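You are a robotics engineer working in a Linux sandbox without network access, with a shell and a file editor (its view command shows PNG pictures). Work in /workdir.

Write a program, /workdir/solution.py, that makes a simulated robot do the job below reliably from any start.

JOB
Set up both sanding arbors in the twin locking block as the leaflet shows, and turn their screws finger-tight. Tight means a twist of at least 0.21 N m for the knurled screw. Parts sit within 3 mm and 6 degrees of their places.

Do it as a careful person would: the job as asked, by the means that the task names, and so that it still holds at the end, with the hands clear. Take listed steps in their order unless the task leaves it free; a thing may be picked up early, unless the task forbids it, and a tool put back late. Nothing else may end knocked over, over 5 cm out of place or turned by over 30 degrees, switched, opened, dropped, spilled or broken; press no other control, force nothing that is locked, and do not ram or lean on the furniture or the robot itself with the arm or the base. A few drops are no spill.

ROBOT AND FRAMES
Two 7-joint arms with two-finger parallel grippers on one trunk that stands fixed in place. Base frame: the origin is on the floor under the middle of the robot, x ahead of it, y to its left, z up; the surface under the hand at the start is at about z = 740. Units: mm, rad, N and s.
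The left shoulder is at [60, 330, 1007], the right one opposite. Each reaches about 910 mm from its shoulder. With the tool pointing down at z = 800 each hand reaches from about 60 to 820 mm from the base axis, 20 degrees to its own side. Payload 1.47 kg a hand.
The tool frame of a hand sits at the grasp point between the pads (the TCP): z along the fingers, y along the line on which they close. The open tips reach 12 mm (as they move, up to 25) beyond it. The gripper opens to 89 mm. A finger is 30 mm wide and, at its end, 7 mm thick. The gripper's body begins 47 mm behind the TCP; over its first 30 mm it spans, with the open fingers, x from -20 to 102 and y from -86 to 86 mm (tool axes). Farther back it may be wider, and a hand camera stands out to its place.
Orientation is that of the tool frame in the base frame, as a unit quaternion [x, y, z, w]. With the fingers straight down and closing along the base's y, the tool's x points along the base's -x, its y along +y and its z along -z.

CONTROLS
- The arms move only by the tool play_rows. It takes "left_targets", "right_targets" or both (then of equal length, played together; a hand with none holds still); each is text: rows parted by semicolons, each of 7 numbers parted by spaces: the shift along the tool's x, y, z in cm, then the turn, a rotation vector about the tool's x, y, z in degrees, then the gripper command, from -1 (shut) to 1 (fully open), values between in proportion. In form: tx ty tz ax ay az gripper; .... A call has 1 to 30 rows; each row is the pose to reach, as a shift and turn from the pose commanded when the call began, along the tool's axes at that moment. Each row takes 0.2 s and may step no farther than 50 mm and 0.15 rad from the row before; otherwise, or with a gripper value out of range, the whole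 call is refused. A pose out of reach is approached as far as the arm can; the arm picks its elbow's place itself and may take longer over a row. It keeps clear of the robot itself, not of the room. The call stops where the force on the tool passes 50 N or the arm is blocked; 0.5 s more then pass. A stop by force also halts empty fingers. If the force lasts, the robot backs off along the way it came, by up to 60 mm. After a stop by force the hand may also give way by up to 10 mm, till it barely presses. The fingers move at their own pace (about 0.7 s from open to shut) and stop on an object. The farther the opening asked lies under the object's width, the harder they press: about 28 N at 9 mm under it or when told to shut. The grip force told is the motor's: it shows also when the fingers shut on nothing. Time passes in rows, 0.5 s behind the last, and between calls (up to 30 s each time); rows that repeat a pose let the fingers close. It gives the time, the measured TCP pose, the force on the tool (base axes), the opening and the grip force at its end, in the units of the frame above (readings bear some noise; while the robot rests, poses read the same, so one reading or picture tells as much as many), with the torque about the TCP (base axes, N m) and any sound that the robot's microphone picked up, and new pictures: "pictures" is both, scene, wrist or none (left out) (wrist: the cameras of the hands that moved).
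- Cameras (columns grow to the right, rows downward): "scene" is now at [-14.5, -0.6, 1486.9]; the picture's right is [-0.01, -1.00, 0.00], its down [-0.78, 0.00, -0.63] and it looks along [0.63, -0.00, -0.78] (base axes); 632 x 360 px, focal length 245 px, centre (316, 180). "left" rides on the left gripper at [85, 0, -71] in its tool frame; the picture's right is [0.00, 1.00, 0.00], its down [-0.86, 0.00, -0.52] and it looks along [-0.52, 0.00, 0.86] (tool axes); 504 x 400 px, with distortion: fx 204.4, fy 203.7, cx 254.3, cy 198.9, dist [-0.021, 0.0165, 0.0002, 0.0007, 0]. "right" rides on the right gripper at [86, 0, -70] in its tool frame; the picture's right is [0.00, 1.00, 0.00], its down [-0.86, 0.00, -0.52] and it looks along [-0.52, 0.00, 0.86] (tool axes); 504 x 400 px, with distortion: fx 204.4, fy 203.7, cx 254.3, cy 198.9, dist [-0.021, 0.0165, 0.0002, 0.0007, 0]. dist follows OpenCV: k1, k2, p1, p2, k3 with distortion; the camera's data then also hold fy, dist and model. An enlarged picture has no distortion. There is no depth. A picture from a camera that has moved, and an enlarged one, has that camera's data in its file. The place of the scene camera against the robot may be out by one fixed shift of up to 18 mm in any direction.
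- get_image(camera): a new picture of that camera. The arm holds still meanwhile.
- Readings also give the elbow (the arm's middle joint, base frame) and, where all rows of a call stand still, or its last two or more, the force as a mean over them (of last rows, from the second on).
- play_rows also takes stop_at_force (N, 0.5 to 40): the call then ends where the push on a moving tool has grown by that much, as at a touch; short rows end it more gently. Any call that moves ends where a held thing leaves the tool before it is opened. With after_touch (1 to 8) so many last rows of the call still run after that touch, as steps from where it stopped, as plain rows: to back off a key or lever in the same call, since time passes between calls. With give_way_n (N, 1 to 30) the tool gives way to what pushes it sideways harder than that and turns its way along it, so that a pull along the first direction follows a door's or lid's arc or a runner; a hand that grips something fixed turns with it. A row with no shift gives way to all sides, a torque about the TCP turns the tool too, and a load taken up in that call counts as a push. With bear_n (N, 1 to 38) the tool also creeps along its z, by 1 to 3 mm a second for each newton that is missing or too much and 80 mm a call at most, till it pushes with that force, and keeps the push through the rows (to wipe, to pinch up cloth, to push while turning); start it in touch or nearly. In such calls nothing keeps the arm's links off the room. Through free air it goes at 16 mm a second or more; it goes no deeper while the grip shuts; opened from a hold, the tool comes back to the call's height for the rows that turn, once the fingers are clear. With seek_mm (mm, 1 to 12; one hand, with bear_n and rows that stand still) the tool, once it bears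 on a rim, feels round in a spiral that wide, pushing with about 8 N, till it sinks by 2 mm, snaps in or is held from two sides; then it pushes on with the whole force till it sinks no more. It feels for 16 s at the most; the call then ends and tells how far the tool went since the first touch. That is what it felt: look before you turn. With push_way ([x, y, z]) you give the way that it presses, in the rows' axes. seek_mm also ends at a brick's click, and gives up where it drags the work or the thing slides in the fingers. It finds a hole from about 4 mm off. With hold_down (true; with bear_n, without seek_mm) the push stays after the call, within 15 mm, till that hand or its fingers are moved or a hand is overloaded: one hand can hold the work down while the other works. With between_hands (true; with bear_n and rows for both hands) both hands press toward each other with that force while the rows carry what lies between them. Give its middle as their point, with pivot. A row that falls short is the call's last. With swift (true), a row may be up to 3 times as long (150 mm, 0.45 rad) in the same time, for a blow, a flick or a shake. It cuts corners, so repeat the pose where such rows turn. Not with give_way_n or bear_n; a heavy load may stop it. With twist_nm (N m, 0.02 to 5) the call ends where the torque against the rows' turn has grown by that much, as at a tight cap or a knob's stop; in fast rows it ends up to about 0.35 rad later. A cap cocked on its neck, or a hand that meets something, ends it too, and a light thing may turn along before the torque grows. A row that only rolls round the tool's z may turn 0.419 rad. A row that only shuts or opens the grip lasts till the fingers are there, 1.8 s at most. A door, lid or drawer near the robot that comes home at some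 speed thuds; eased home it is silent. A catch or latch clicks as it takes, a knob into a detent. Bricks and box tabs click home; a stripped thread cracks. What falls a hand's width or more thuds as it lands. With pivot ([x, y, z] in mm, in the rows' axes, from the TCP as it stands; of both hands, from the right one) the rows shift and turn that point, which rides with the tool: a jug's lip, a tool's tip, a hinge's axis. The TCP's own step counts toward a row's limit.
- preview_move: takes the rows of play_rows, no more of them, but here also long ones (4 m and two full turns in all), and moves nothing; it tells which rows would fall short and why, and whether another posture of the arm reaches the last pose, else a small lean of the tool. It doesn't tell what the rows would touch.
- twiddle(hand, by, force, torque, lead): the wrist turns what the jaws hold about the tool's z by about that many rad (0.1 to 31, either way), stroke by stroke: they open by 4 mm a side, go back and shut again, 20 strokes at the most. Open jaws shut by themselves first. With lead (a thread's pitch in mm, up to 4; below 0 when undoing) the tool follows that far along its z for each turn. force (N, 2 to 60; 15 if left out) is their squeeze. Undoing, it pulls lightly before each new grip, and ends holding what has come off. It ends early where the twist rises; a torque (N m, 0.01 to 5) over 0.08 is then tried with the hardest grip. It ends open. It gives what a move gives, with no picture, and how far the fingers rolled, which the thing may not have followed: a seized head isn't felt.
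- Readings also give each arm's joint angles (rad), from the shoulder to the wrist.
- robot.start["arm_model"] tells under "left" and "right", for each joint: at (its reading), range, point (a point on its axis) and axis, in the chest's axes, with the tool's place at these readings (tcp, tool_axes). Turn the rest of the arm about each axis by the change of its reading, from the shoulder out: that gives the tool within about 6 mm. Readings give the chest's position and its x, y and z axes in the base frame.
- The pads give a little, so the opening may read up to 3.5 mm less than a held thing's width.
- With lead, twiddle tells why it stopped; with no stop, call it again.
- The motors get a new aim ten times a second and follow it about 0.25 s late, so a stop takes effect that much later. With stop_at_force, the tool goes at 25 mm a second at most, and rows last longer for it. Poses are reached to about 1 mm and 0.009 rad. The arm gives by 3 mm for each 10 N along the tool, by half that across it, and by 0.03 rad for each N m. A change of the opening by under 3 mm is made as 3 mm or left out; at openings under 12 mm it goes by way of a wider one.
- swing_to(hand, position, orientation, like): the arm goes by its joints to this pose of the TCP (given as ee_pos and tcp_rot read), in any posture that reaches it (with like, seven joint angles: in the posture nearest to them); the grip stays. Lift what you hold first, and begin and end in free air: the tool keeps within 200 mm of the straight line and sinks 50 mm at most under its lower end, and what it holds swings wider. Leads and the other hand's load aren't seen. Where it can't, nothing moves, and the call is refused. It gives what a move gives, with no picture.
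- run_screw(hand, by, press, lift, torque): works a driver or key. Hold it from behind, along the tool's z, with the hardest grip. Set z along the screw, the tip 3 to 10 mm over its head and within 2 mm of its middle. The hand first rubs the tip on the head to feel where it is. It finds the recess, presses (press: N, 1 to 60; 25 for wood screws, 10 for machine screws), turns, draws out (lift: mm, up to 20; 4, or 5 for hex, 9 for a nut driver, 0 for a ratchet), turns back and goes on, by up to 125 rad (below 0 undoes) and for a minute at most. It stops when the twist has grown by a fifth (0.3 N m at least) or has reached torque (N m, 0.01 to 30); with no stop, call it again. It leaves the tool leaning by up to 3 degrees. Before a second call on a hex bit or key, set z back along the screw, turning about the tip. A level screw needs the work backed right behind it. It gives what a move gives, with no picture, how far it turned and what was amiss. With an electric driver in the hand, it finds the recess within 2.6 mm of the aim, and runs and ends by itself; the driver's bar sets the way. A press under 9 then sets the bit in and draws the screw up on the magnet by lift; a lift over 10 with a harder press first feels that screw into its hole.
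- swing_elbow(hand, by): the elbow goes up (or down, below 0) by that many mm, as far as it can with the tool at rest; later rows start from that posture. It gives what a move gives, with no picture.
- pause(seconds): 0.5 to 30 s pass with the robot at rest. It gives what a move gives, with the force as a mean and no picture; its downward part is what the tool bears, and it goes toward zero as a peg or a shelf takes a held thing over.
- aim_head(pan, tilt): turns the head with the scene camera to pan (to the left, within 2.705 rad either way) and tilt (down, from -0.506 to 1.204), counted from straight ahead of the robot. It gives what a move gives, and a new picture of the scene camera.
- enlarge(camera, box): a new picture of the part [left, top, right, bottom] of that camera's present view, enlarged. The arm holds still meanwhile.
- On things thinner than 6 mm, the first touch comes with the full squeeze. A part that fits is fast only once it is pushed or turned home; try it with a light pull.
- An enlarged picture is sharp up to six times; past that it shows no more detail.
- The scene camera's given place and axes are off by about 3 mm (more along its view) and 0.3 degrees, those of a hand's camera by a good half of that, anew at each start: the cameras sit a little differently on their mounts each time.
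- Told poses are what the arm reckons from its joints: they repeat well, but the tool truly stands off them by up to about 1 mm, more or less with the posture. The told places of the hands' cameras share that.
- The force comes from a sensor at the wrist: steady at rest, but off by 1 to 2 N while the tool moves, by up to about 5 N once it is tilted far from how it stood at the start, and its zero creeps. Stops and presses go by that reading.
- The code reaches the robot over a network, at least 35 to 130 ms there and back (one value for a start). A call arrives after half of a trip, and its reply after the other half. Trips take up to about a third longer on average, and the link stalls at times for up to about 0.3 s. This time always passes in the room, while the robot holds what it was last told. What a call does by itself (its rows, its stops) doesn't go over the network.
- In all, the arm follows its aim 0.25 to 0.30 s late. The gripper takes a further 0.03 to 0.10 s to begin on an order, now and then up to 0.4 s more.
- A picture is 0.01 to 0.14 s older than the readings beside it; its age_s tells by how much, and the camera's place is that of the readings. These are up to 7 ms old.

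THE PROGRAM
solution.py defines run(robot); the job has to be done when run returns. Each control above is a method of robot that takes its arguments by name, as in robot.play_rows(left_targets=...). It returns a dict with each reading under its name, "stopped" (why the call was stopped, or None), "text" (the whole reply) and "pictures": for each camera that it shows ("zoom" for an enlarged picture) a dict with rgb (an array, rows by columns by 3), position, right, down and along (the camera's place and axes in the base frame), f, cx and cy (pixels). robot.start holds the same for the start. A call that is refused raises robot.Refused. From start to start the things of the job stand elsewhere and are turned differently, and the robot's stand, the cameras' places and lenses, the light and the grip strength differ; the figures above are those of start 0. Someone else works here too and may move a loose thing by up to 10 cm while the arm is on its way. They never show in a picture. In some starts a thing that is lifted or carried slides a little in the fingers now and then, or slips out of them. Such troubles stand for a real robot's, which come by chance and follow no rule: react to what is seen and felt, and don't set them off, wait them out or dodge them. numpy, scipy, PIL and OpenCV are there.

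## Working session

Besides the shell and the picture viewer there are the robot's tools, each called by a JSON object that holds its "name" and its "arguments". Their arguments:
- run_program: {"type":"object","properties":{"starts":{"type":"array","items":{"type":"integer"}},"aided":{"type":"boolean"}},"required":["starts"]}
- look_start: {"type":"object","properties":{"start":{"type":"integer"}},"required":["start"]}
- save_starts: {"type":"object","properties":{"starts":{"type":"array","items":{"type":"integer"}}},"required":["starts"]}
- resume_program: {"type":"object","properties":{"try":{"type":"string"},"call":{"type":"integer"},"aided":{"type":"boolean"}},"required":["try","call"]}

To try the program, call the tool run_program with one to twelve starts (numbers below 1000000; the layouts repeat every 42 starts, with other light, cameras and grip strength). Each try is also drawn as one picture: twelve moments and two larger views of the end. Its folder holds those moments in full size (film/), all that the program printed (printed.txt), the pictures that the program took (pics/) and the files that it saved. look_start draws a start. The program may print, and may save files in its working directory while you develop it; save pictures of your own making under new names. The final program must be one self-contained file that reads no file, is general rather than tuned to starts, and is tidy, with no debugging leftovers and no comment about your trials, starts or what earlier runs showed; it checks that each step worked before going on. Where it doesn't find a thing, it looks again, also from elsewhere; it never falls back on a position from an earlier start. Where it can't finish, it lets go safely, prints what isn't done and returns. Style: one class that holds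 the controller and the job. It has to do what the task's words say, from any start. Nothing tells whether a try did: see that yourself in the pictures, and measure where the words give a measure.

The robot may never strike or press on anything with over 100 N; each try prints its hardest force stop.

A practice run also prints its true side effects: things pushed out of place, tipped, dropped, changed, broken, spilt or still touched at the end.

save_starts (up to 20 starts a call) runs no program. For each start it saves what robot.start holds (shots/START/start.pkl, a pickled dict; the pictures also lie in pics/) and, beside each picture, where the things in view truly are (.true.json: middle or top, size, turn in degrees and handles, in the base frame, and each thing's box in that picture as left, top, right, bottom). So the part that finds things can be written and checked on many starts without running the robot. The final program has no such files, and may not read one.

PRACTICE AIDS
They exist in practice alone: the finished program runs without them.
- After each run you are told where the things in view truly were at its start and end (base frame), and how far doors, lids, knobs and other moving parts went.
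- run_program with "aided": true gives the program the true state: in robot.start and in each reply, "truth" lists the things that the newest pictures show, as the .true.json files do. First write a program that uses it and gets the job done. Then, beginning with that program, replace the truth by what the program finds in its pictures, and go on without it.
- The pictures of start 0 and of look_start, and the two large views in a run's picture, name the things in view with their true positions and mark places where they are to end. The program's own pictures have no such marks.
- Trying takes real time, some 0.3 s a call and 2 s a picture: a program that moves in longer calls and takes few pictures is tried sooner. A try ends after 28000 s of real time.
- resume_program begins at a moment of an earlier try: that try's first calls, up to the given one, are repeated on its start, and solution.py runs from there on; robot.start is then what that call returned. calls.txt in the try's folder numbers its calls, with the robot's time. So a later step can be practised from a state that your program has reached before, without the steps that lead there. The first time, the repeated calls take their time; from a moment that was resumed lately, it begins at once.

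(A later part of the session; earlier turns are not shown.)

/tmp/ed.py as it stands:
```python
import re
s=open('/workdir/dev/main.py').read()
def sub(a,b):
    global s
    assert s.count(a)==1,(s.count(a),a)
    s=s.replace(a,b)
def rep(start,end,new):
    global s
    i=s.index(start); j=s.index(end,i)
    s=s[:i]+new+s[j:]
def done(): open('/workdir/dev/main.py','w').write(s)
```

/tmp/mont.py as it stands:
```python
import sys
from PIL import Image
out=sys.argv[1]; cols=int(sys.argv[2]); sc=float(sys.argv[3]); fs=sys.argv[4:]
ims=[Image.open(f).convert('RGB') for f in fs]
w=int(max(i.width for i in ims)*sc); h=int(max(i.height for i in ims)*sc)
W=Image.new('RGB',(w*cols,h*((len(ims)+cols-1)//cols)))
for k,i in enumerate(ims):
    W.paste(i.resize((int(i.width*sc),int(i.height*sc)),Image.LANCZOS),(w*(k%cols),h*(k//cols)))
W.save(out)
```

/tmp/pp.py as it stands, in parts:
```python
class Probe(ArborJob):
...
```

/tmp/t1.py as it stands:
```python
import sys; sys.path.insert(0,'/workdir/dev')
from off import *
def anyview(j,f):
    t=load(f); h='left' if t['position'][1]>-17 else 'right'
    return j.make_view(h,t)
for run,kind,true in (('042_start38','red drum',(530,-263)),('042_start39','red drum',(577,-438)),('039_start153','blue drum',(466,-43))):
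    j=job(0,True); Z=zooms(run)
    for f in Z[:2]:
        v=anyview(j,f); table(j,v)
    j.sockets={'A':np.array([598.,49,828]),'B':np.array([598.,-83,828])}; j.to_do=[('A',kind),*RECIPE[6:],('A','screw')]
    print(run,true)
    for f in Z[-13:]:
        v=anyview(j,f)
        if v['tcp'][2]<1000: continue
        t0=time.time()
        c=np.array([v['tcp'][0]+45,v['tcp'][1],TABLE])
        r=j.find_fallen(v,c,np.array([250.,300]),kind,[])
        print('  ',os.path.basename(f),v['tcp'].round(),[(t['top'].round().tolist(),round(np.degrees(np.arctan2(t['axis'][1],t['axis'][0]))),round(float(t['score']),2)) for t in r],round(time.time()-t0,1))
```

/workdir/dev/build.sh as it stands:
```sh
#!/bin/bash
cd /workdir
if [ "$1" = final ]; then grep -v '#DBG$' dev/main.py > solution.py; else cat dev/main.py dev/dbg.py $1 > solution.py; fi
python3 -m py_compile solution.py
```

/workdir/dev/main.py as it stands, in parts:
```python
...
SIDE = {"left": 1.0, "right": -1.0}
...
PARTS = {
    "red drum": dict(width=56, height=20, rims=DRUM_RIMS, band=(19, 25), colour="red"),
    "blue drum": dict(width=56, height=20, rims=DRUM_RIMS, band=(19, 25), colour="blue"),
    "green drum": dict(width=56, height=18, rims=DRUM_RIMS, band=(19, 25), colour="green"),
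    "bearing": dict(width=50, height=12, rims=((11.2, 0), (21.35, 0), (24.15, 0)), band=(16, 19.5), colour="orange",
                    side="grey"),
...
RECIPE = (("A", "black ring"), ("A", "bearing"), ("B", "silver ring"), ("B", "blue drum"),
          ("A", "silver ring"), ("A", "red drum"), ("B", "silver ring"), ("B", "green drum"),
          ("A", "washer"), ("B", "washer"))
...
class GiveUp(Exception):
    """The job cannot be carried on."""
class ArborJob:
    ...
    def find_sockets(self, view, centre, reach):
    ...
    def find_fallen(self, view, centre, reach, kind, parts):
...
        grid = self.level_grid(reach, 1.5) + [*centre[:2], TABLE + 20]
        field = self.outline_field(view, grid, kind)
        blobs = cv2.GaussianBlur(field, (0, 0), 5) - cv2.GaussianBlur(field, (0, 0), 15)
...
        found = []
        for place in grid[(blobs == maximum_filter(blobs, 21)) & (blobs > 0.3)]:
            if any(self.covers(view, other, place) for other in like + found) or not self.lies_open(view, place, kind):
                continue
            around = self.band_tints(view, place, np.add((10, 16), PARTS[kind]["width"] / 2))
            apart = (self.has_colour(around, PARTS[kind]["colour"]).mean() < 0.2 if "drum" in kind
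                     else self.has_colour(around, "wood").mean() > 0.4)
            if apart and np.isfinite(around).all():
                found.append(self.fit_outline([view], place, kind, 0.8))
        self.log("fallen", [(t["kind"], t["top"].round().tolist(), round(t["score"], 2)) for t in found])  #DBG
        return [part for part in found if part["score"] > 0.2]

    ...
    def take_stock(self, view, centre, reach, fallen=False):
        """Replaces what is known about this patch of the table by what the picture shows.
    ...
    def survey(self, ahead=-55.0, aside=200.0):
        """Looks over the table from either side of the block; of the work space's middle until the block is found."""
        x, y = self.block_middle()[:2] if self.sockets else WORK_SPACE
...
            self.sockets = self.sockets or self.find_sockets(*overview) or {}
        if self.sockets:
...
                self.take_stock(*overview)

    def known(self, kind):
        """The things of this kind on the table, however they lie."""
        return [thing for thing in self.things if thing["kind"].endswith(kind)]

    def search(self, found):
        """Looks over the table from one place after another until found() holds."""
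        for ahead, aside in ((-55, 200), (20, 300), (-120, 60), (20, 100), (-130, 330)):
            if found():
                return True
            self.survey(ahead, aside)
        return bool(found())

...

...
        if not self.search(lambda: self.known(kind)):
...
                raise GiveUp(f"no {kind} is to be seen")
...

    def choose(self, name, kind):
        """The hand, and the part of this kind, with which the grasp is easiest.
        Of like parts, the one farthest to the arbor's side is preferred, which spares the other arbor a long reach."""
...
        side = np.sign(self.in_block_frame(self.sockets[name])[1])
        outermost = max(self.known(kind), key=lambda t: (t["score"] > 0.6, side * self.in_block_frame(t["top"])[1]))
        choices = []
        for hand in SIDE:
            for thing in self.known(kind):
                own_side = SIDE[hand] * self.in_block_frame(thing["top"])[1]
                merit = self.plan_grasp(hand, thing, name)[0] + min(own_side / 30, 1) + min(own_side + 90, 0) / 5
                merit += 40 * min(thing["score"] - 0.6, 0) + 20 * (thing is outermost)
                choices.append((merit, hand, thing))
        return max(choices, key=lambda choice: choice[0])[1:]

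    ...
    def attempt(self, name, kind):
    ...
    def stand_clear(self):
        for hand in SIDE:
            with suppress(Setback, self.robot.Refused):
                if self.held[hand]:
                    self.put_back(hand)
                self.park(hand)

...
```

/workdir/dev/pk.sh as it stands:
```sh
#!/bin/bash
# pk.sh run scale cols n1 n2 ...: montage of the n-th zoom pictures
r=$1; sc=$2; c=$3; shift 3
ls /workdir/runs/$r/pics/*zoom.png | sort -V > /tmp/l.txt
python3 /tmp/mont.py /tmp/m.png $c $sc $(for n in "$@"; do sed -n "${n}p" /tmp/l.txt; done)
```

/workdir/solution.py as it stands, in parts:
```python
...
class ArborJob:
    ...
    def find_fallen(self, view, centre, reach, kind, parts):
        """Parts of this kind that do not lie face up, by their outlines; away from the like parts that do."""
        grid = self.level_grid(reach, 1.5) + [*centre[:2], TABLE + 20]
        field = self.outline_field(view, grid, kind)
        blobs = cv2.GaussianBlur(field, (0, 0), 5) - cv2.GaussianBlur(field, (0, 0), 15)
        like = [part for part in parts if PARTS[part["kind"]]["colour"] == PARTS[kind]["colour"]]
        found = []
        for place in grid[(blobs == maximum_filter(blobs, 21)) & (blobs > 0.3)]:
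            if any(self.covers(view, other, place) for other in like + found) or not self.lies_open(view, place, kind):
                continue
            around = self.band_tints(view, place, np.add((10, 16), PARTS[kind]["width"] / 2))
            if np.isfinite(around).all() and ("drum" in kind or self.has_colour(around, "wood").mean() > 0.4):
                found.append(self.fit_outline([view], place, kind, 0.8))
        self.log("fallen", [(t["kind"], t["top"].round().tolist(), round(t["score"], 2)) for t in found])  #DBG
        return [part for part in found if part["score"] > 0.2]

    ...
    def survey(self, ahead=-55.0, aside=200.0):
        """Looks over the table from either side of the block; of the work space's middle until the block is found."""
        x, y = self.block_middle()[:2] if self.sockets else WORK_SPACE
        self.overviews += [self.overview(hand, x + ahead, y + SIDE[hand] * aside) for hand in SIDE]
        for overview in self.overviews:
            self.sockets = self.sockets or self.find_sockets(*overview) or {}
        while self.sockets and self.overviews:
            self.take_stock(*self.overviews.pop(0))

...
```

```bash
cd /workdir; grep -n "fallen\|self.overviews" dev/main.py | cut -c1-150; cat > /tmp/e2.py <<'EOF'
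exec(open('/tmp/ed.py').read())
sub('''        like = [part for part in parts
                if part["kind"].endswith(kind) or PARTS[part["kind"]].get("colour") == PARTS[kind]["colour"]]
''','''        like = [part for part in parts if "drum" not in kind or part["kind"] == kind]
''')
sub('''"""Parts of this kind that do not lie face up, by their outlines; away from the like parts that do."""''',
    '''"""Parts of this kind that do not lie face up, by their outlines; away from parts that could be mistaken."""''')
rep('''        self.overviews += [self.overview(''','''    def known(self''','''        fresh = [self.overview(hand, x + ahead, y + SIDE[hand] * aside) for hand in SIDE]
        self.overviews = self.overviews[-8:] + fresh
        unread = fresh if self.sockets else self.overviews
        for overview in fresh:
            self.sockets = self.sockets or self.find_sockets(*overview) or {}
        if self.sockets:
            for overview in unread:
                self.take_stock(*overview)

''')
sub('''        if not self.search(lambda: self.known(kind)):
            raise GiveUp(f"no {kind} is to be seen")
        side =''','''        self.find_part(kind)
        side =''')
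sub('''    def choose(self, name, kind):''','''    def find_part(self, kind):
        """Searches for a part of this kind; if none lies face up, the same pictures are read for one on its rim."""
        if not self.search(lambda: self.known(kind)):
            fallen = [part for overview in self.overviews for part in self.find_fallen(*overview, kind, self.things)]
            if not fallen:
                raise GiveUp(f"no {kind} is to be seen")
            self.things.append(max(fallen, key=lambda part: part["score"]))

    def choose(self, name, kind):''')
done()
EOF
python3 /tmp/e2.py; sed -n '/def survey/,/def known/p' dev/main.py; python3 /tmp/t3.py | cut -c1-200 | head -40; python3 /tmp/t1.py | cut -c1-150 | head -30
```

```text
132:        self.overviews = []
679:    def find_fallen(self, view, centre, reach, kind, parts):
695:        self.log("fallen", [(t["kind"], t["top"].round().tolist(), round(t["score"], 2)) for t in found])  #DBG
715:        """The ways in which a fallen part may lie: (name, height of its middle, tilt, heading, shape)."""
726:        """The pose in which a fallen part near this point, as the first view shows it, fits all views best."""
750:    def take_stock(self, view, centre, reach, fallen=False):
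752:        Fallen screws are looked for whenever a screw is wanted, other fallen parts only if asked for."""
758:        if fallen or wanted == "screw":
759:            parts += self.find_fallen(view, centre, reach, wanted, parts)
799:        self.overviews += [self.overview(hand, x + ahead, y + SIDE[hand] * aside) for hand in SIDE]
800:        for overview in self.overviews:
803:            overviews, self.overviews = self.overviews, []
809:                    self.things += self.find_fallen(*overview, wanted, self.things)
1157:    def is_fallen(self, thing):
1162:        """Finds out from two more sides how a fallen part lies."""
1201:        self.take_stock(overview, last, np.array([140.0, 160.0]), fallen="lying" in thing["kind"])
1205:        views = self.study(hand, thing, kind, overview) if self.is_fallen(thing) else []
    def survey(self, ahead=-55.0, aside=200.0):
        """Looks over the table from either side of the block; of the work space's middle until the block is found."""
        x, y = self.block_middle()[:2] if self.sockets else WORK_SPACE
        fresh = [self.overview(hand, x + ahead, y + SIDE[hand] * aside) for hand in SIDE]
        self.overviews = self.overviews[-8:] + fresh
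        unread = fresh if self.sockets else self.overviews
        for overview in fresh:
            self.sockets = self.sockets or self.find_sockets(*overview) or {}
        if self.sockets:
            for overview in unread:
                self.take_stock(*overview)

    def known(self, kind):
039_start145 12 bearin(533,357)0.62 bearin(678,339)0.29 silver(542,365)0.72 silver(688,342)0.79 washer(608,254)0.68
039_start146 12 bearin(652,354)0.51 bearin(748,289)0.39 silver(667,363)0.75 silver(762,292)0.79
039_start147 13 bearin(561,363)0.50 bearin(702,322)0.40 bearin(647,268)0.70 silver(569,371)0.76 silver(713,326)0.80 silver(665,272)0.65
039_start148 12 bearin(769,338)0.57 bearin(720,292)0.58 silver(784,346)0.83 silver(736,295)0.77 silver(736,358)0.79
039_start149 12 bearin(617,285)0.64 silver(634,292)0.69
039_start150 12 black (708,173)0.76 bearin(741,253)0.42 bearin(695,203)0.39 bearin(637,310)0.49 silver(757,254)0.82 silver(710,201)0.72 silver(648,318)0.77
039_start152 13 bearin(661,345)0.38 bearin(758,280)0.36 silver(671,351)0.75 silver(770,284)0.81
039_start153 12 bearin(670,316)0.48 bearin(655,331)0.48 silver(686,324)0.81 silver(651,337)0.78
039_start154 12 bearin(647,353)0.55 bearin(740,275)0.46 silver(661,363)0.77 silver(802,330)0.86 silver(755,278)0.79
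039_start155 12 bearin(747,374)0.44 bearin(694,326)0.49 silver(758,380)0.81 silver(710,329)0.73
039_start168 12 bearin(771,363)0.48 bearin(722,319)0.51 silver(786,370)0.82 silver(738,321)0.77
039_start183 12 bearin(731,257)0.44 bearin(686,208)0.44 silver(749,259)0.80 silver(701,207)0.72 washer(517,212)0.76
040_start141 12 bearin(736,252)0.54 bearin(688,207)0.51 silver(751,255)0.84 silver(705,204)0.73 washer(516,211)0.70
040_start153 12 bearin(671,317)0.45 silver(687,324)0.80
040_start169 12 bearin(649,278)0.65 silver(666,285)0.80 washer(472,211)0.70 washer(546,216)0.70 washer(593,220)0.68
040_start170 12 bearin(564,283)0.74 silver(580,290)0.66
040_start171 13 bearin(627,268)0.50 silver(644,272)0.73 silver(681,343)0.83 washer(445,211)0.69 washer(580,208)0.66
040_start172 12 bearin(674,304)0.53 bearin(659,324)0.56 silver(691,311)0.80 silver(657,329)0.77
040_start173 12 bearin(576,336)0.53 silver(590,344)0.71 washer(486,245)0.68
040_start174 12 bearin(630,344)0.47 silver(645,352)0.74
040_start175 12 bearin(651,347)0.43 silver(661,352)0.75 washer(561,254)0.32
040_start176 12 bearin(547,372)0.59 bearin(689,327)0.36 silver(557,382)0.71 silver(695,330)0.78 washer(589,247)0.60
040_start177 13 bearin(530,320)0.54 bearin(672,285)0.52 silver(535,320)0.53 silver(688,292)0.81 washer(487,247)0.72 washer(601,216)0.74
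040_start178 12 bearin(774,357)0.48 bearin(725,309)0.48 silver(789,364)0.85 silver(742,309)0.77 washer(550,254)0.65
042_start30 12 bearin(773,347)0.42 bearin(797,329)0.44 silver(771,352)0.73 silver(808,332)0.82
042_start31 12 bearin(582,365)0.61 bearin(725,340)0.49 bearin(675,294)0.63 silver(594,375)0.73 silver(740,348)0.83 silver(693,294)0.75
042_start32 12 bearin(660,238)0.56 silver(679,242)0.78
042_start33 12 bearin(635,320)0.54 silver(647,328)0.84 washer(510,215)0.60 washer(536,204)0.29
042_start34 12 bearin(677,301)0.38 silver(694,307)0.77 washer(611,-166)0.23 washer(579,235)0.64
042_start35 12 bearin(520,331)0.68 bearin(633,253)0.54 bearin(673,315)0.47 silver(531,343)0.66 silver(651,257)0.74 silver(684,323)0.78 washer(456,269)0.44 washer(502,235)0.48 washer(560,201)0.48
042_start36 12 bearin(762,361)0.37 bearin(777,346)0.37 silver(764,357)0.68 silver(794,349)0.79
042_start37 12 bearin(743,339)0.44 silver(760,342)0.80 washer(564,254)0.33
042_start38 12 bearin(701,234)0.55 bearin(655,189)0.63 bearin(599,299)0.52 bearin(739,296)0.42 silver(719,236)0.76 silver(670,185)0.67 silver(610,308)0.78 silver(754,304)0.82
042_start39 12 bearin(527,304)0.75 bearin(654,242)0.66 bearin(697,308)0.56 silver(538,313)0.64 silver(673,247)0.78 silver(710,317)0.84 green (453,-404)0.23 washer(535,209)0.43 washer(576,189)0.32 wash
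042_start40 12 black (487,218)0.28 bearin(662,347)0.35 silver(672,352)0.79 washer(483,226)0.63 washer(551,249)0.68
042_start41 12 bearin(638,296)0.50 silver(654,303)0.75 washer(471,209)0.54
042_start38 (530, -263)
   338_zoom.png [ 519.  182. 1100.] [] 0.0
   341_zoom.png [ 519. -218. 1101.] [([532.0, -263.0, 796.0], 168, 0.67)] 0.1
   343_zoom.png [ 519.  182. 1100.] [] 0.0
   345_zoom.png [ 519. -218. 1100.] [([532.0, -263.0, 796.0], 168, 0.66)] 0.1
   348_zoom.png [ 593.  282. 1101.] [] 0.0
   351_zoom.png [ 594. -318. 1100.] [([532.0, -262.0, 796.0], 168, 0.82)] 0.1
   356_zoom.png [ 453.   43. 1101.] [([530.0, -261.0, 796.0], 168, 0.54)] 0.1
   360_zoom.png [ 453.  -78. 1100.] [([531.0, -262.0, 796.0], 168, 0.59)] 0.1
   364_zoom.png [ 594.   82. 1099.] [] 0.0
   369_zoom.png [ 594. -119. 1100.] [([531.0, -263.0, 796.0], 168, 0.72)] 0.1
   372_zoom.png [ 444.  312. 1099.] [] 0.0
   375_zoom.png [ 443. -348. 1099.] [([533.0, -262.0, 796.0], 168, 0.61)] 0.1
042_start39 (577, -438)
   336_zoom.png [ 519.  183. 1100.] [] 0.0
   339_zoom.png [ 520. -217. 1100.] [([576.0, -439.0, 796.0], 48, 0.57)] 0.1
   342_zoom.png [ 519.  183. 1100.] [] 0.0
   344_zoom.png [ 520. -217. 1100.] [([576.0, -439.0, 796.0], 48, 0.58)] 0.1
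   347_zoom.png [ 594.  283. 1100.] [] 0.0
   350_zoom.png [ 594. -318. 1100.] [([576.0, -438.0, 796.0], 48, 0.56)] 0.1
   354_zoom.png [ 453.   43. 1100.] [] 0.0
   358_zoom.png [ 455.  -77. 1100.] [] 0.0
   363_zoom.png [ 594.   82. 1099.] [] 0.0
   367_zoom.png [ 594. -118. 1100.] [] 0.0
   370_zoom.png [ 444.  313. 1100.] [] 0.0
   373_zoom.png [ 445. -347. 1100.] [([577.0, -436.0, 796.0], 60, 0.75)] 0.1
039_start153 (466, -43)
   326_zoom.png [ 519.  181. 1101.] [] 0.0
   329_zoom.png [ 518. -220. 1100.] [([469.0, -46.0, 796.0], 132, 0.38)] 0.1
   331_zoom.png [ 519.  181. 1101.] [] 0.0
```

```bash
cd /workdir; for r in 042_start38 042_start39; do echo == $r; sed -n 270,312p runs/$r/calls.txt | cut -c1-110; done; ls runs/042_start38
```

```text
== 042_start38
270 444.7 s play_rows
271 445.5 s play_rows
272 445.6 s enlarge
273 447.6 s play_rows
274 449.6 s play_rows
275 452.6 s play_rows
276 452.7 s enlarge
277 453.6 s play_rows
278 456.8 s play_rows
279 458.1 s play_rows
280 458.9 s play_rows
281 459.0 s enlarge
282 462.3 s play_rows
283 463.3 s play_rows
284 466.7 s play_rows
285 468.7 s play_rows
286 470.0 s play_rows
287 471.3 s play_rows
288 473.7 s play_rows
289 475.3 s play_rows
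290 476.9 s play_rows
291 479.5 s play_rows
292 480.5 s play_rows
293 481.5 s play_rows
294 485.3 s play_rows
295 487.9 s play_rows
296 488.8 s play_rows
297 488.9 s enlarge
298 491.5 s play_rows
299 492.3 s play_rows
300 492.4 s enlarge
301 495.2 s play_rows
302 495.3 s enlarge
303 496.2 s play_rows
304 496.3 s enlarge
305 500.3 s play_rows
306 501.1 s play_rows
307 501.2 s enlarge
308 503.3 s play_rows
309 504.1 s play_rows
310 504.2 s enlarge
311 508.8 s play_rows
312 511.4 s play_rows
== 042_start39
270 457.7 s play_rows
271 457.7 s enlarge
272 459.6 s play_rows
273 461.6 s play_rows
274 464.6 s play_rows
275 464.6 s enlarge
276 465.5 s play_rows
277 468.7 s play_rows
278 469.9 s play_rows
279 470.7 s play_rows
280 470.7 s enlarge
281 474.1 s play_rows
282 475.0 s play_rows
283 478.4 s play_rows
284 479.9 s play_rows
285 481.1 s play_rows
286 482.4 s play_rows
287 485.2 s play_rows
288 486.2 s play_rows
289 487.0 s play_rows
290 489.6 s play_rows
291 490.6 s play_rows
292 491.5 s play_rows
293 495.3 s play_rows
294 498.1 s play_rows
295 498.9 s play_rows
296 499.0 s enlarge
297 501.7 s play_rows
298 502.5 s play_rows
299 502.6 s enlarge
300 505.4 s play_rows
301 505.4 s enlarge
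302 506.2 s play_rows
303 506.3 s enlarge
304 510.2 s play_rows
305 511.0 s play_rows
306 511.1 s enlarge
307 513.1 s play_rows
308 513.9 s play_rows
309 514.0 s enlarge
310 518.4 s play_rows
311 521.0 s play_rows
312 521.9 s play_rows
calls.txt
film
film.png
pics
printed.txt
solution.py
```

```bash
cd /workdir; cat > /tmp/p.py <<'EOF'
def run(robot):
    j = Probe(robot, {'left': 89.0, 'right': 89.0}, None,
              {'A': np.array([598.0, 49.0, 828]), 'B': np.array([598.0, -83.0, 828])})
    j.table_colour = {}
    for name, kind in RECIPE[:5]: j.stacks[name].append(kind)
    j.stands = {'screw': [np.array([648., -260, 783]), np.array([641, -320, 783])], 'arbor': [np.array([518., 222, 921]), np.array([608., 221, 921])]}
    j.to_do = [*RECIPE[5:], ('A', 'screw'), ('B', 'screw')]
    try:
        j.survey()
        j.attempt('A', 'red drum')
    except Exception as e:
        import traceback; traceback.print_exc()
    j.stand_clear()
EOF
cat dev/probe.py /tmp/p.py > /tmp/pp.py; dev/build.sh /tmp/pp.py
```

```text
(no output)
```

{"name": "resume_program", "arguments": {"try": "042_start38", "call": 293}}

```text
start 38: the program ran to its end; ended at 725 s after 154 calls; force stops 0; side effects: none; picture: runs/043_start38/film.png
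truly, at the start (base frame, mm): long arbor middle [518.0, 222.0, 835.0], turned -91.0 degrees; black distance ring middle [515.0, -79.0, 747.0], turned 95.0 degrees; guide bearing middle [427.0, 129.0, 746.0], turned 71.0 degrees; silver distance ring middle [531.0, -176.0, 744.0], turned 63.0 degrees; red sanding drum middle [444.0, -312.0, 750.0], turned 92.0 degrees; cup washer middle [504.0, 118.0, 745.0], turned 78.0 degrees; long arbor middle [608.0, 221.0, 835.0], turned -66.0 degrees; silver distance ring middle [433.0, 53.0, 744.0], turned 99.0 degrees; blue sanding drum middle [434.0, -158.0, 750.0], turned 85.0 degrees; silver distance ring middle [438.0, -28.0, 744.0], turned 85.0 degrees; green polishing drum middle [552.0, -319.0, 749.0], turned 93.0 degrees; cup washer middle [488.0, 27.0, 745.0], turned 80.0 degrees; knurled screw middle [648.0, -260.0, 764.0], turned 84.0 degrees; knurled screw middle [641.0, -320.0, 764.0], turned 84.0 degrees; screw stand middle [645.0, -290.0, 753.0], turned -96.0 degrees; arbor stand middle [563.0, 221.0, 780.0], turned -91.0 degrees
truly, at the end (base frame, mm): long arbor middle [598.0, -83.0, 843.0], turned -89.0 degrees; guide bearing middle [598.0, 49.0, 891.0], turned 74.0 degrees; red sanding drum middle [598.0, 49.0, 916.0], turned -20.0 degrees; cup washer middle [504.0, 118.0, 745.0], turned 78.0 degrees; long arbor middle [597.0, 49.0, 843.0], turned -90.0 degrees; silver distance ring middle [598.0, 49.0, 901.0], turned 110.0 degrees; blue sanding drum middle [598.0, -83.0, 889.0], turned 82.0 degrees; silver distance ring middle [438.0, -28.0, 744.0], turned 85.0 degrees; green polishing drum middle [536.0, -347.0, 749.0], turned 93.0 degrees; cup washer middle [488.0, 27.0, 745.0], turned 80.0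 degrees; knurled screw middle [648.0, -260.0, 764.0], turned 84.0 degrees; knurled screw middle [641.0, -320.0, 764.0], turned 84.0 degrees; brown mailer left inner wall middle [348.0, -524.0, 741.0], turned to 0.0 degrees (shut 90.0, open 0.0); brown mailer left wall top middle [348.0, -557.0, 741.0], turned to 0.0 degrees (shut 90.0, open 0.0); scrap tray middle [518.0, 473.0, 755.0], turned -90.0 degrees; brown mailer left outer wall middle [348.0, -591.0, 741.0], turned to -0.0 degrees (shut 90.0, open 0.0)
truly, parts that move: left sprung finger turns from 0 (shut) to 16 (open) degrees: -0 at the start, -0 to -0 on the way, -0 at the end; brown mailer left inner wall turns from 90 (shut) to 0 (open) degrees: 0 at the start, 0 to 0 on the way, 0 at the end; brown mailer left wall top turns from 90 (shut) to 0 (open) degrees: 0 at the start, 0 to 0 on the way, 0 at the end; brown mailer left lid wing turns from 90 (shut) to 0 (open) degrees: 0 at the start, 0 to 0 on the way, 0 at the end; brown mailer left back ear turns from 90 (shut) to 0 (open) degrees: 0 at the start, 0 to 0 on the way, 0 at the end; brown mailer left outer wall turns from 90 (shut) to 0 (open) degrees: -0 at the start, -0 to -0 on the way, -0 at the end
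```

```bash
cd /workdir; grep -v '^\[[0-9]*\]   \.' runs/043_start38/log.txt | grep -v "locate \[" | cut -c1-260; cat runs/043_start38/printed.txt
```

```text
[495] stock [('silver ring', [438.0, -27.0], 0.99), ('washer', [505.0, 119.0], 0.99), ('washer', [489.0, 28.0], 0.99)]
[495] stock [('green drum', [553.0, -320.0], 0.99), ('silver ring', [439.0, -27.0], 0.99), ('washer', [489.0, 29.0], 0.97), ('screw', [649.0, -260.0], 0.77), ('screw', [643.0, -320.0], 0.76)]
[495] === STEP A red drum
[499] stock [('silver ring', [438.0, -27.0], 0.99), ('washer', [505.0, 119.0], 0.99), ('washer', [489.0, 29.0], 0.99)]
[499] stock [('green drum', [553.0, -320.0], 0.99), ('silver ring', [439.0, -27.0], 0.99), ('washer', [489.0, 29.0], 0.97), ('screw', [649.0, -260.0], 0.77), ('screw', [642.0, -320.0], 0.77)]
[506] stock [('washer', [504.0, 119.0], 0.99), ('washer', [488.0, 28.0], 0.93)]
[506] stock [('green drum', [553.0, -320.0], 1.0), ('screw', [642.0, -319.0], 0.8), ('screw', [648.0, -259.0], 0.76)]
[522] stock [('silver ring', [439.0, -27.0], 0.99), ('washer', [505.0, 118.0], 0.99), ('washer', [488.0, 27.0], 0.99)]
[522] stock [('green drum', [552.0, -321.0], 0.97), ('silver ring', [439.0, -27.0], 0.99), ('washer', [489.0, 29.0], 0.99), ('washer', [506.0, 121.0], 0.97), ('screw', [650.0, -261.0], 0.68), ('screw', [643.0, -321.0], 0.62)]
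[538] stock [('silver ring', [439.0, -27.0], 0.99), ('washer', [488.0, 27.0], 0.99), ('washer', [505.0, 118.0], 0.99)]
[538] stock [('green drum', [552.0, -320.0], 0.99), ('silver ring', [438.0, -27.0], 0.99), ('washer', [505.0, 121.0], 0.98), ('screw', [649.0, -260.0], 0.77), ('screw', [643.0, -320.0], 0.73)]
[546] stock [('washer', [504.0, 119.0], 0.98), ('washer', [485.0, 39.0], 0.41)]
[546] stock [('green drum', [554.0, -320.0], 0.98), ('screw', [643.0, -320.0], 0.73), ('screw', [650.0, -260.0], 0.71)]
[546] fallen []
[546] fallen [('lying red drum', [532.0, -263.0, 796.0], 0.64)]
[546] fallen []
[546] fallen [('lying red drum', [532.0, -263.0, 796.0], 0.82)]
[546] fallen [('lying red drum', [530.0, -261.0, 796.0], 0.57)]
[546] fallen [('lying red drum', [532.0, -263.0, 796.0], 0.57)]
[546] fallen []
[546] fallen [('lying red drum', [532.0, -263.0, 796.0], 0.71)]
[546] fallen []
[546] fallen [('lying red drum', [533.0, -263.0, 796.0], 0.61)]
[568] calib right [ 0.39 -1.61  1.06] [ 0.04 -0.15  0.02] [598.18 -83.23 929.06] [ 0.2 -0.1  1.  -0.6 -0.2 -0.2  0.2  0.3 -0.  -0.2 -0.  -0.1  0.  -0.1 -0.1  0.2 -0.8  0.5  0.2 -0.7  0.1  0.1]
[575] spindle right A [597.74  48.55 929.  ]
[579] fallen [('lying red drum', [532.0, -264.0, 796.0], 0.63)]
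[579] stock [('green drum', [553.0, -322.0], 0.99), ('screw', [642.0, -321.0], 0.7), ('screw', [650.0, -261.0], 0.66), ('lying red drum', [532.0, -264.0], 0.63)]
[591] STUDY 3 {'kind': 'lying red drum', 'top': array([ 531.22, -264.26,  796.  ]), 'middle': array([ 531.22, -264.26,  768.  ]), 'axis': array([-0.99,  0.16,  0.  ]), 'score': 0.6034339651771474}
[591] plan lying red drum right (7.246647292413328, -9.000000000000014, 0.0, 70)
[603] OUTLINE {'kind': 'lying red drum', 'top': array([ 530.82, -264.26,  796.  ]), 'middle': array([ 530.82, -264.26,  768.  ]), 'axis': array([-0.99,  0.1 ,  0.  ]), 'score': 0.5831326691788998}
[610] grasp 56 53.5 5.9
[610] CLEAR PLACE 10.1 [423.  83. 767.] -131.31 307.97
[610] SETBACK Setback('the red drum has to be laid on its face first')
[655] stock [('red drum', [429.0, 89.0], 1.0), ('silver ring', [438.0, -27.0], 0.99), ('washer', [489.0, 28.0], 0.99), ('washer', [505.0, 119.0], 0.99)]
[655] stock [('green drum', [537.0, -348.0], 0.99), ('silver ring', [439.0, -29.0], 0.99), ('washer', [489.0, 25.0], 0.97), ('screw', [649.0, -262.0], 0.76), ('screw', [642.0, -323.0], 0.74)]
[655] === STEP A red drum
[677] calib left [ 1.34  0.   -2.71] [ 0.08 -0.2  -0.  ] [597.95  48.73 928.9 ] [ 0.3 -0.3  0.9 -0.3  0.5 -0.  -0.5 -0.5 -0.3  0.1  0.3  0.3  0.  -0.2  0.3  0.7  0.  -1.4  0.3 -0.9 -0.  -0.2]
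[683] spindle left A [597.91  48.62 929.  ]
[687] stock [('red drum', [429.0, 88.0], 0.99), ('silver ring', [439.0, -29.0], 0.99), ('washer', [505.0, 117.0], 0.97), ('washer', [489.0, 25.0], 0.96)]
[687] plan red drum left (11.964285714285714, -15.808149359848393, 0.0, 70)
[694] MEASURED True 1.0
[700] grasp 56 53.2 6.2
[700] held red drum expected [-2.02  0.    7.2 ] seen [-1.5  -0.64  7.12] tilt -1.79 0.96
[708] held red drum expected [-1.5  -0.64  7.12] seen [-1.62 -0.64  7.26] tilt -1.92 0.94
[708] moved in hand [-0.12  0.    0.14] -0.14
[711] left 0.4
[719] touch red drum 0.69 [-1.1, 0.3, 0.3]
```

View /workdir/runs/043_start38/film.png

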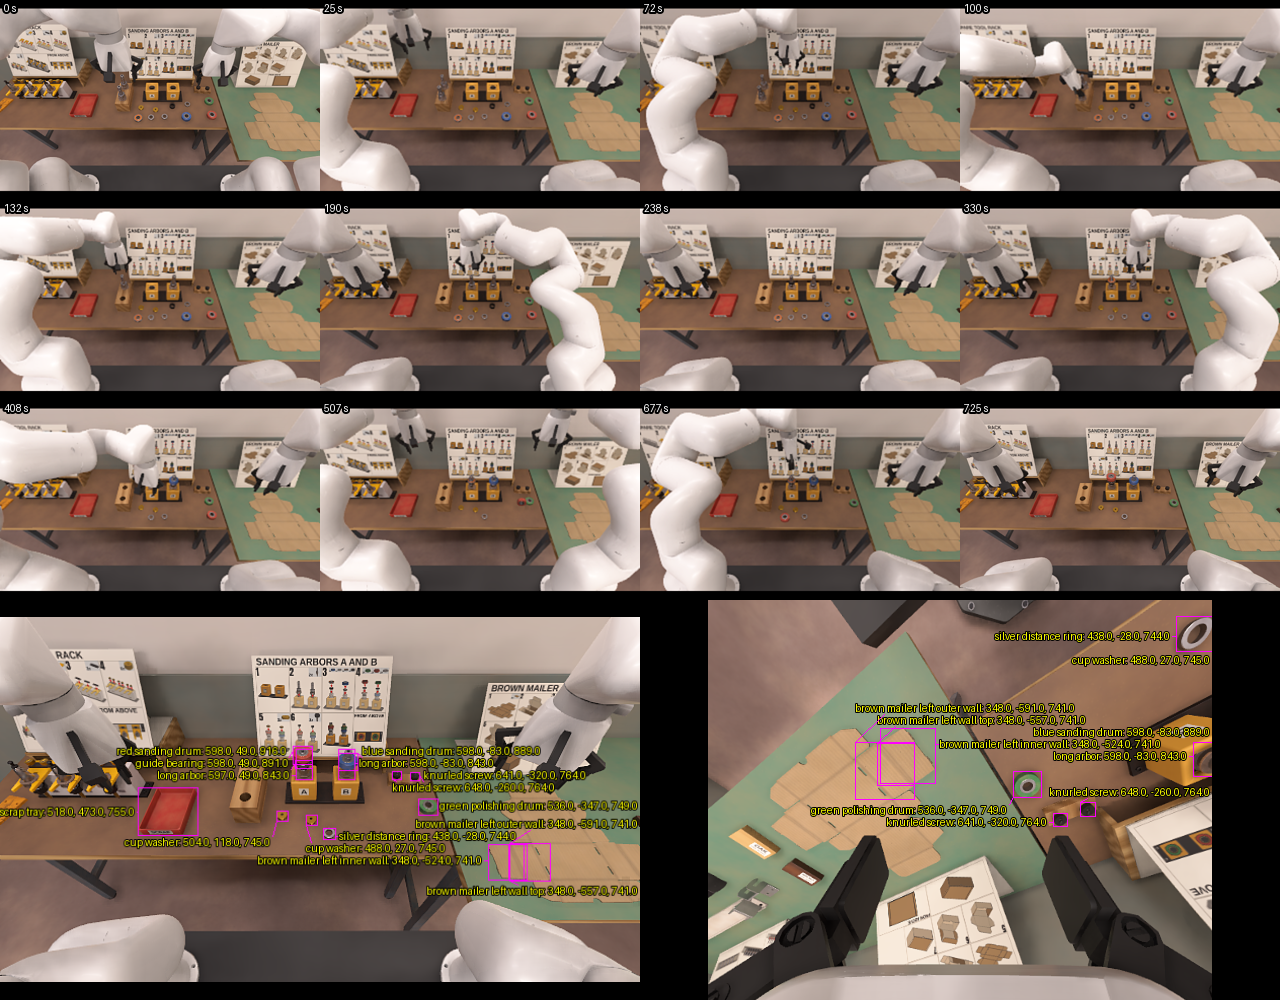

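```bash
cd /workdir; awk -F'[][]' '$2>=579 && $2<=650' runs/043_start38/log.txt | grep -v "locate \[" | sed 's/ j \[[^]]*\]//' | cut -c1-190; ls runs/043_start38/pics/*zoom.png | wc -l
```

```text
[579]   . r [532.1, -263.2, 1010.4] yaw -12 F [-0.3, -0.4, 0.1] Tz -0.02 w 88.8 0.1   
[579]   . r [532.1, -262.5, 1010.3] yaw -12 F [-0.3, -0.6, 0.4] Tz -0.02 w 88.8 0.1   
[579]   . pic 19 right
[579] fallen [('lying red drum', [532.0, -264.0, 796.0], 0.63)]
[579] stock [('green drum', [553.0, -322.0], 0.99), ('screw', [642.0, -321.0], 0.7), ('screw', [650.0, -261.0], 0.66), ('lying red drum', [532.0, -264.0], 0.63)]
[583]   . r [532.2, -263.0, 1010.3] yaw -92 F [0.0, -0.7, 0.5] Tz -0.01 w 88.8 0.0   
[584]   . r [532.1, -263.4, 989.9] yaw -92 F [0.1, -0.9, 0.7] Tz -0.02 w 88.8 0.1   
[585]   . r [531.6, -263.8, 989.8] yaw -92 F [-0.3, -0.7, 0.7] Tz -0.02 w 88.8 0.0   
[585]   . pic 20 right
[586]   . r [531.9, -263.9, 1009.5] yaw -92 F [0.1, -0.4, 0.5] Tz -0.02 w 88.8 0.1   
[590]   . r [532.3, -263.6, 1009.8] yaw -192 F [0.0, -0.8, 0.5] Tz -0.02 w 88.8 0.2   
[590]   . r [532.0, -263.4, 990.3] yaw -192 F [0.0, -0.8, 0.4] Tz -0.01 w 88.8 0.1   
[591]   . r [531.6, -263.5, 990.2] yaw -192 F [0.0, -0.6, 0.6] Tz -0.01 w 88.8 0.1   
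[591]   . pic 21 right
[591] STUDY 3 {'kind': 'lying red drum', 'top': array([ 531.22, -264.26,  796.  ]), 'middle': array([ 531.22, -264.26,  768.  ]), 'axis': array([-0.99,  0.16,  0.  ]), 'score': 0.60343396517
[591] plan lying red drum right (7.246647292413328, -9.000000000000014, 0.0, 70)
[598]   . r [531.3, -264.8, 989.7] yaw -9 F [0.0, -0.5, 0.6] Tz -0.01 w 70.0 0.0   
[600]   . r [531.8, -263.9, 883.9] yaw -9 F [0.0, -0.4, 0.5] Tz -0.02 w 70.0 0.1   
[603]   . r [531.0, -264.0, 832.1] yaw -9 F [-0.2, -0.6, 0.4] Tz -0.01 w 70.0 0.1 {'stop_at_force': 7}  
[603]   . pic 22 right
[603] OUTLINE {'kind': 'lying red drum', 'top': array([ 530.82, -264.26,  796.  ]), 'middle': array([ 530.82, -264.26,  768.  ]), 'axis': array([-0.99,  0.1 ,  0.  ]), 'score': 0.58313266917
[605]   . r [531.3, -263.9, 830.2] yaw -6 F [-0.2, -0.6, 0.6] Tz -0.01 w 70.0 0.1   
[609]   . r [531.3, -264.1, 783.4] yaw -6 F [0.0, -0.6, 0.5] Tz 0.0 w 70.0 0.1 {'stop_at_force': 7}  
[610]   . r [531.4, -264.0, 783.8] yaw -6 F [0.6, -0.2, 0.5] Tz -0.01 w 53.5 5.9   
[610] grasp 56 53.5 5.9
[610] CLEAR PLACE 10.1 [423.  83. 767.] -131.31 307.97
[610] SETBACK Setback('the red drum has to be laid on its face first')
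[616]   . r [530.5, -264.2, 1010.4] yaw -6 F [-0.1, -0.3, -0.4] Tz -0.01 w 53.5 5.6   
[623]   . r [423.3, 83.0, 1009.6] yaw -131 F [-0.1, -0.9, -0.7] Tz 0.06 w 52.9 4.5   
[624]   . r [423.2, 83.0, 1009.5] yaw -131 F [0.0, -0.5, -0.4] Tz 0.05 w 52.9 5.1   
[629]   . r [423.4, 82.6, 899.1] yaw -131 F [0.3, -0.9, -0.2] Tz 0.1 w 52.9 4.6 {'stop_at_force': 9}  
[636]   . r [422.2, 82.6, 772.4] yaw -131 F [0.0, -0.4, -0.3] Tz 0.04 w 52.9 5.2 {'stop_at_force': 9} stopped in row 30 (right hand): the force on the tool changed by as much as was asked; t
[636]   . newkey stopped in row 30 (right hand) the force on the tool changed by as much as was asked; the commanded pose now li
[637]   . r [422.6, 83.2, 767.9] yaw -131 F [-2.5, -1.8, 5.4] Tz 0.06 w 52.9 5.1 {'stop_at_force': 9}  
[639]   . r [422.5, 83.3, 767.9] yaw -131 F [0.1, -0.5, 0.1] Tz 0.06 w 69.7 0.1   
[642]   . r [423.3, 84.3, 1007.1] yaw -131 F [0.3, -0.6, 0.1] Tz 0.07 w 69.7 0.0   
[642]   . r [422.1, 83.0, 1009.5] yaw -131 F [0.0, -0.5, 0.0] Tz 0.04 w 69.7 0.1   
[648]   . r [360.8, -400.0, 1078.9] yaw -33 F [0.1, -0.6, 0.5] Tz -0.01 w 69.7 0.1   
[650]   . l [517.7, 182.8, 1100.3] yaw 2 F [-0.8, -0.1, -0.5] Tz -0.01 w 88.5 0.0   
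35
```

```bash
cd /workdir; dev/pk.sh 043_start38 1.0 3 19 20 21 22 23 25
```

```text
(no output)
```

View /tmp/m.png

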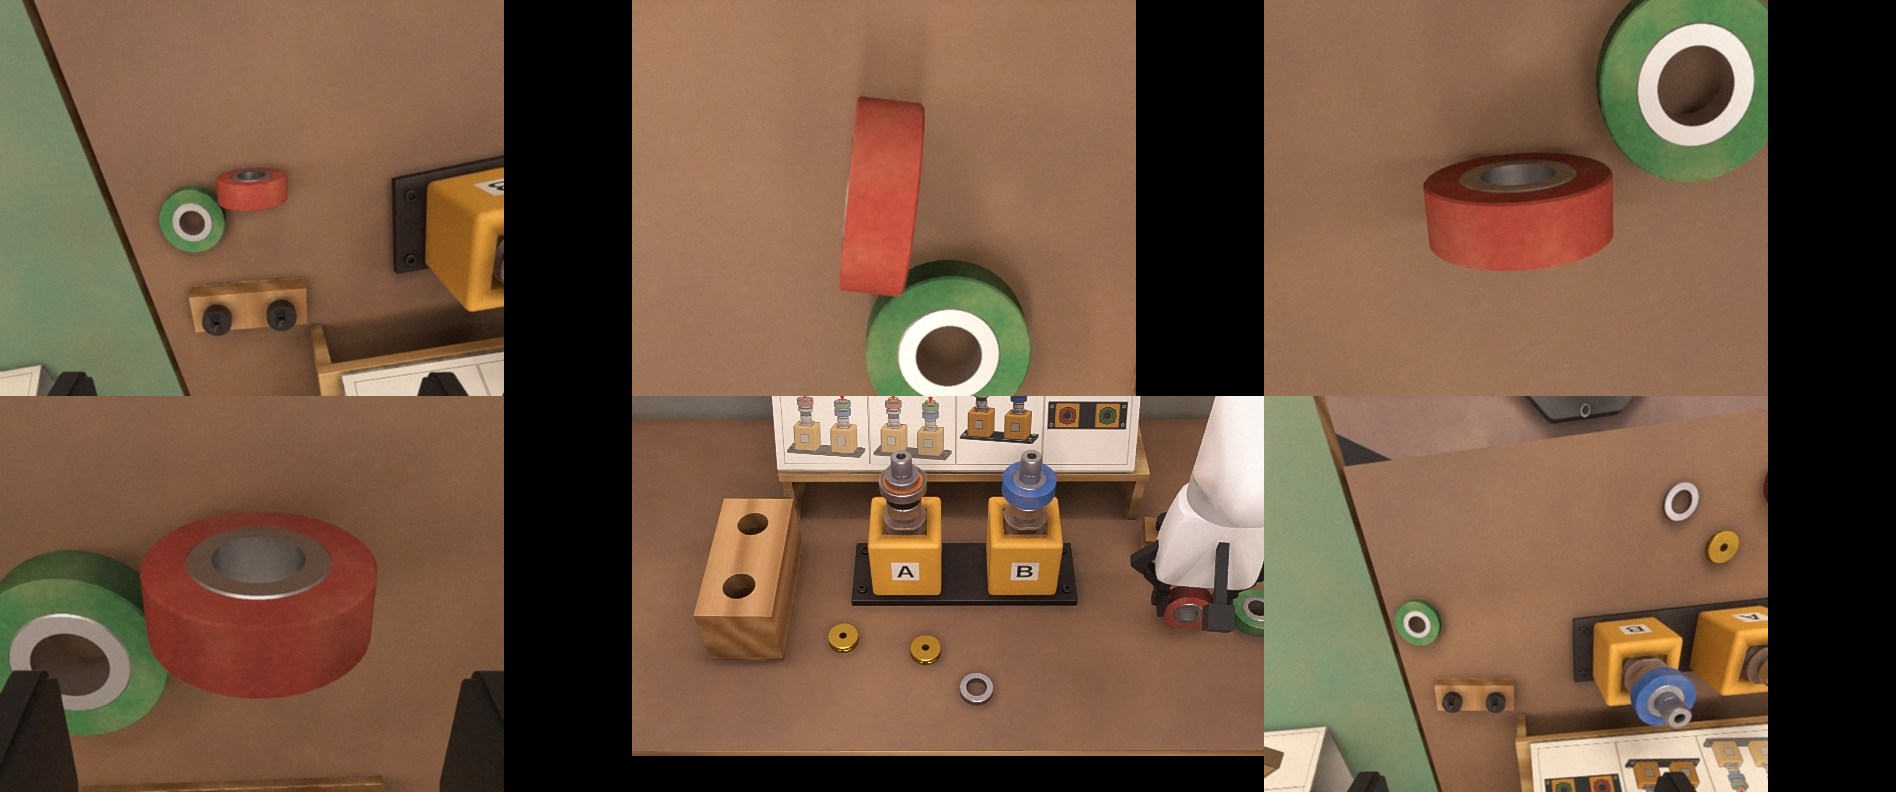

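```bash
cd /workdir; sed -i "s/np.array(\[648., -260, 783\]), np.array(\[641, -320, 783\])/np.array([641., -211, 783]), np.array([649, -270, 783])/; s/np.array(\[518., 222, 921\]), np.array(\[608., 221, 921\])/np.array([498., 266, 921]), np.array([579., 226, 921])/" /tmp/p.py; grep stands /tmp/p.py; cat dev/probe.py /tmp/p.py > /tmp/pp.py; dev/build.sh /tmp/pp.py
```

```text
    j.stands = {'screw': [np.array([641., -211, 783]), np.array([649, -270, 783])], 'arbor': [np.array([498., 266, 921]), np.array([579., 226, 921])]}
```

{"name": "resume_program", "arguments": {"try": "042_start39", "call": 292}}

```text
start 39: the program ran to its end; ended at 734 s after 154 calls; force stops 0; side effects: none; picture: runs/044_start39/film.png
truly, at the start (base frame, mm): long arbor middle [498.0, 266.0, 835.0], turned -116.0 degrees; black distance ring middle [492.0, -64.0, 747.0], turned 120.0 degrees; guide bearing middle [449.0, 118.0, 746.0], turned 87.0 degrees; silver distance ring middle [504.0, -133.0, 744.0], turned 72.0 degrees; red sanding drum middle [421.0, -314.0, 750.0], turned 100.0 degrees; cup washer middle [517.0, 108.0, 745.0], turned 83.0 degrees; long arbor middle [579.0, 226.0, 835.0], turned -91.0 degrees; silver distance ring middle [428.0, 18.0, 744.0], turned 106.0 degrees; blue sanding drum middle [445.0, -207.0, 750.0], turned 91.0 degrees; silver distance ring middle [433.0, -46.0, 744.0], turned 90.0 degrees; green polishing drum middle [545.0, -252.0, 749.0], turned 122.0 degrees; cup washer middle [517.0, 47.0, 745.0], turned 91.0 degrees; knurled screw middle [641.0, -211.0, 764.0], turned 98.0 degrees; knurled screw middle [649.0, -270.0, 764.0], turned 98.0 degrees; arbor stand middle [539.0, 246.0, 780.0], turned -116.0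 degrees; screw stand middle [645.0, -241.0, 753.0], turned -82.0 degrees
truly, at the end (base frame, mm): long arbor middle [598.0, -83.0, 843.0], turned -87.0 degrees; guide bearing middle [598.0, 49.0, 891.0], turned 105.0 degrees; red sanding drum middle [598.0, 49.0, 916.0], turned -17.0 degrees; cup washer middle [517.0, 108.0, 745.0], turned 83.0 degrees; long arbor middle [598.0, 49.0, 843.0], turned -85.0 degrees; silver distance ring middle [598.0, 49.0, 901.0], turned 97.0 degrees; blue sanding drum middle [598.0, -83.0, 889.0], turned 99.0 degrees; silver distance ring middle [433.0, -46.0, 744.0], turned 90.0 degrees; green polishing drum middle [545.0, -252.0, 749.0], turned 122.0 degrees; cup washer middle [517.0, 47.0, 745.0], turned 91.0 degrees; knurled screw middle [641.0, -211.0, 764.0], turned 98.0 degrees; knurled screw middle [649.0, -270.0, 764.0], turned 98.0 degrees; brown mailer left inner wall middle [348.0, -524.0, 741.0], turned to 0.0 degrees (shut 90.0, open 0.0); left sprung finger middle [537.0, 620.0, 849.0], turned to -0.0 degrees (shut 0.0, open 16.0); brown mailer left wall top middle [348.0, -557.0, 741.0], turned to 0.0 degrees (shut 90.0, open 0.0); scrap tray middle [518.0, 473.0, 755.0], turned -90.0 degrees
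truly, parts that move: left sprung finger turns from 0 (shut) to 16 (open) degrees: -0 at the start, -0 to -0 on the way, -0 at the end; brown mailer left inner wall turns from 90 (shut) to 0 (open) degrees: 0 at the start, 0 to 0 on the way, 0 at the end; brown mailer left wall top turns from 90 (shut) to 0 (open) degrees: 0 at the start, 0 to 0 on the way, 0 at the end; brown mailer left lid wing turns from 90 (shut) to 0 (open) degrees: 0 at the start, 0 to 0 on the way, 0 at the end; brown mailer left back ear turns from 90 (shut) to 0 (open) degrees: 0 at the start, 0 to 0 on the way, 0 at the end; brown mailer left outer wall turns from 90 (shut) to 0 (open) degrees: -0 at the start, -0 to -0 on the way, -0 at the end
```

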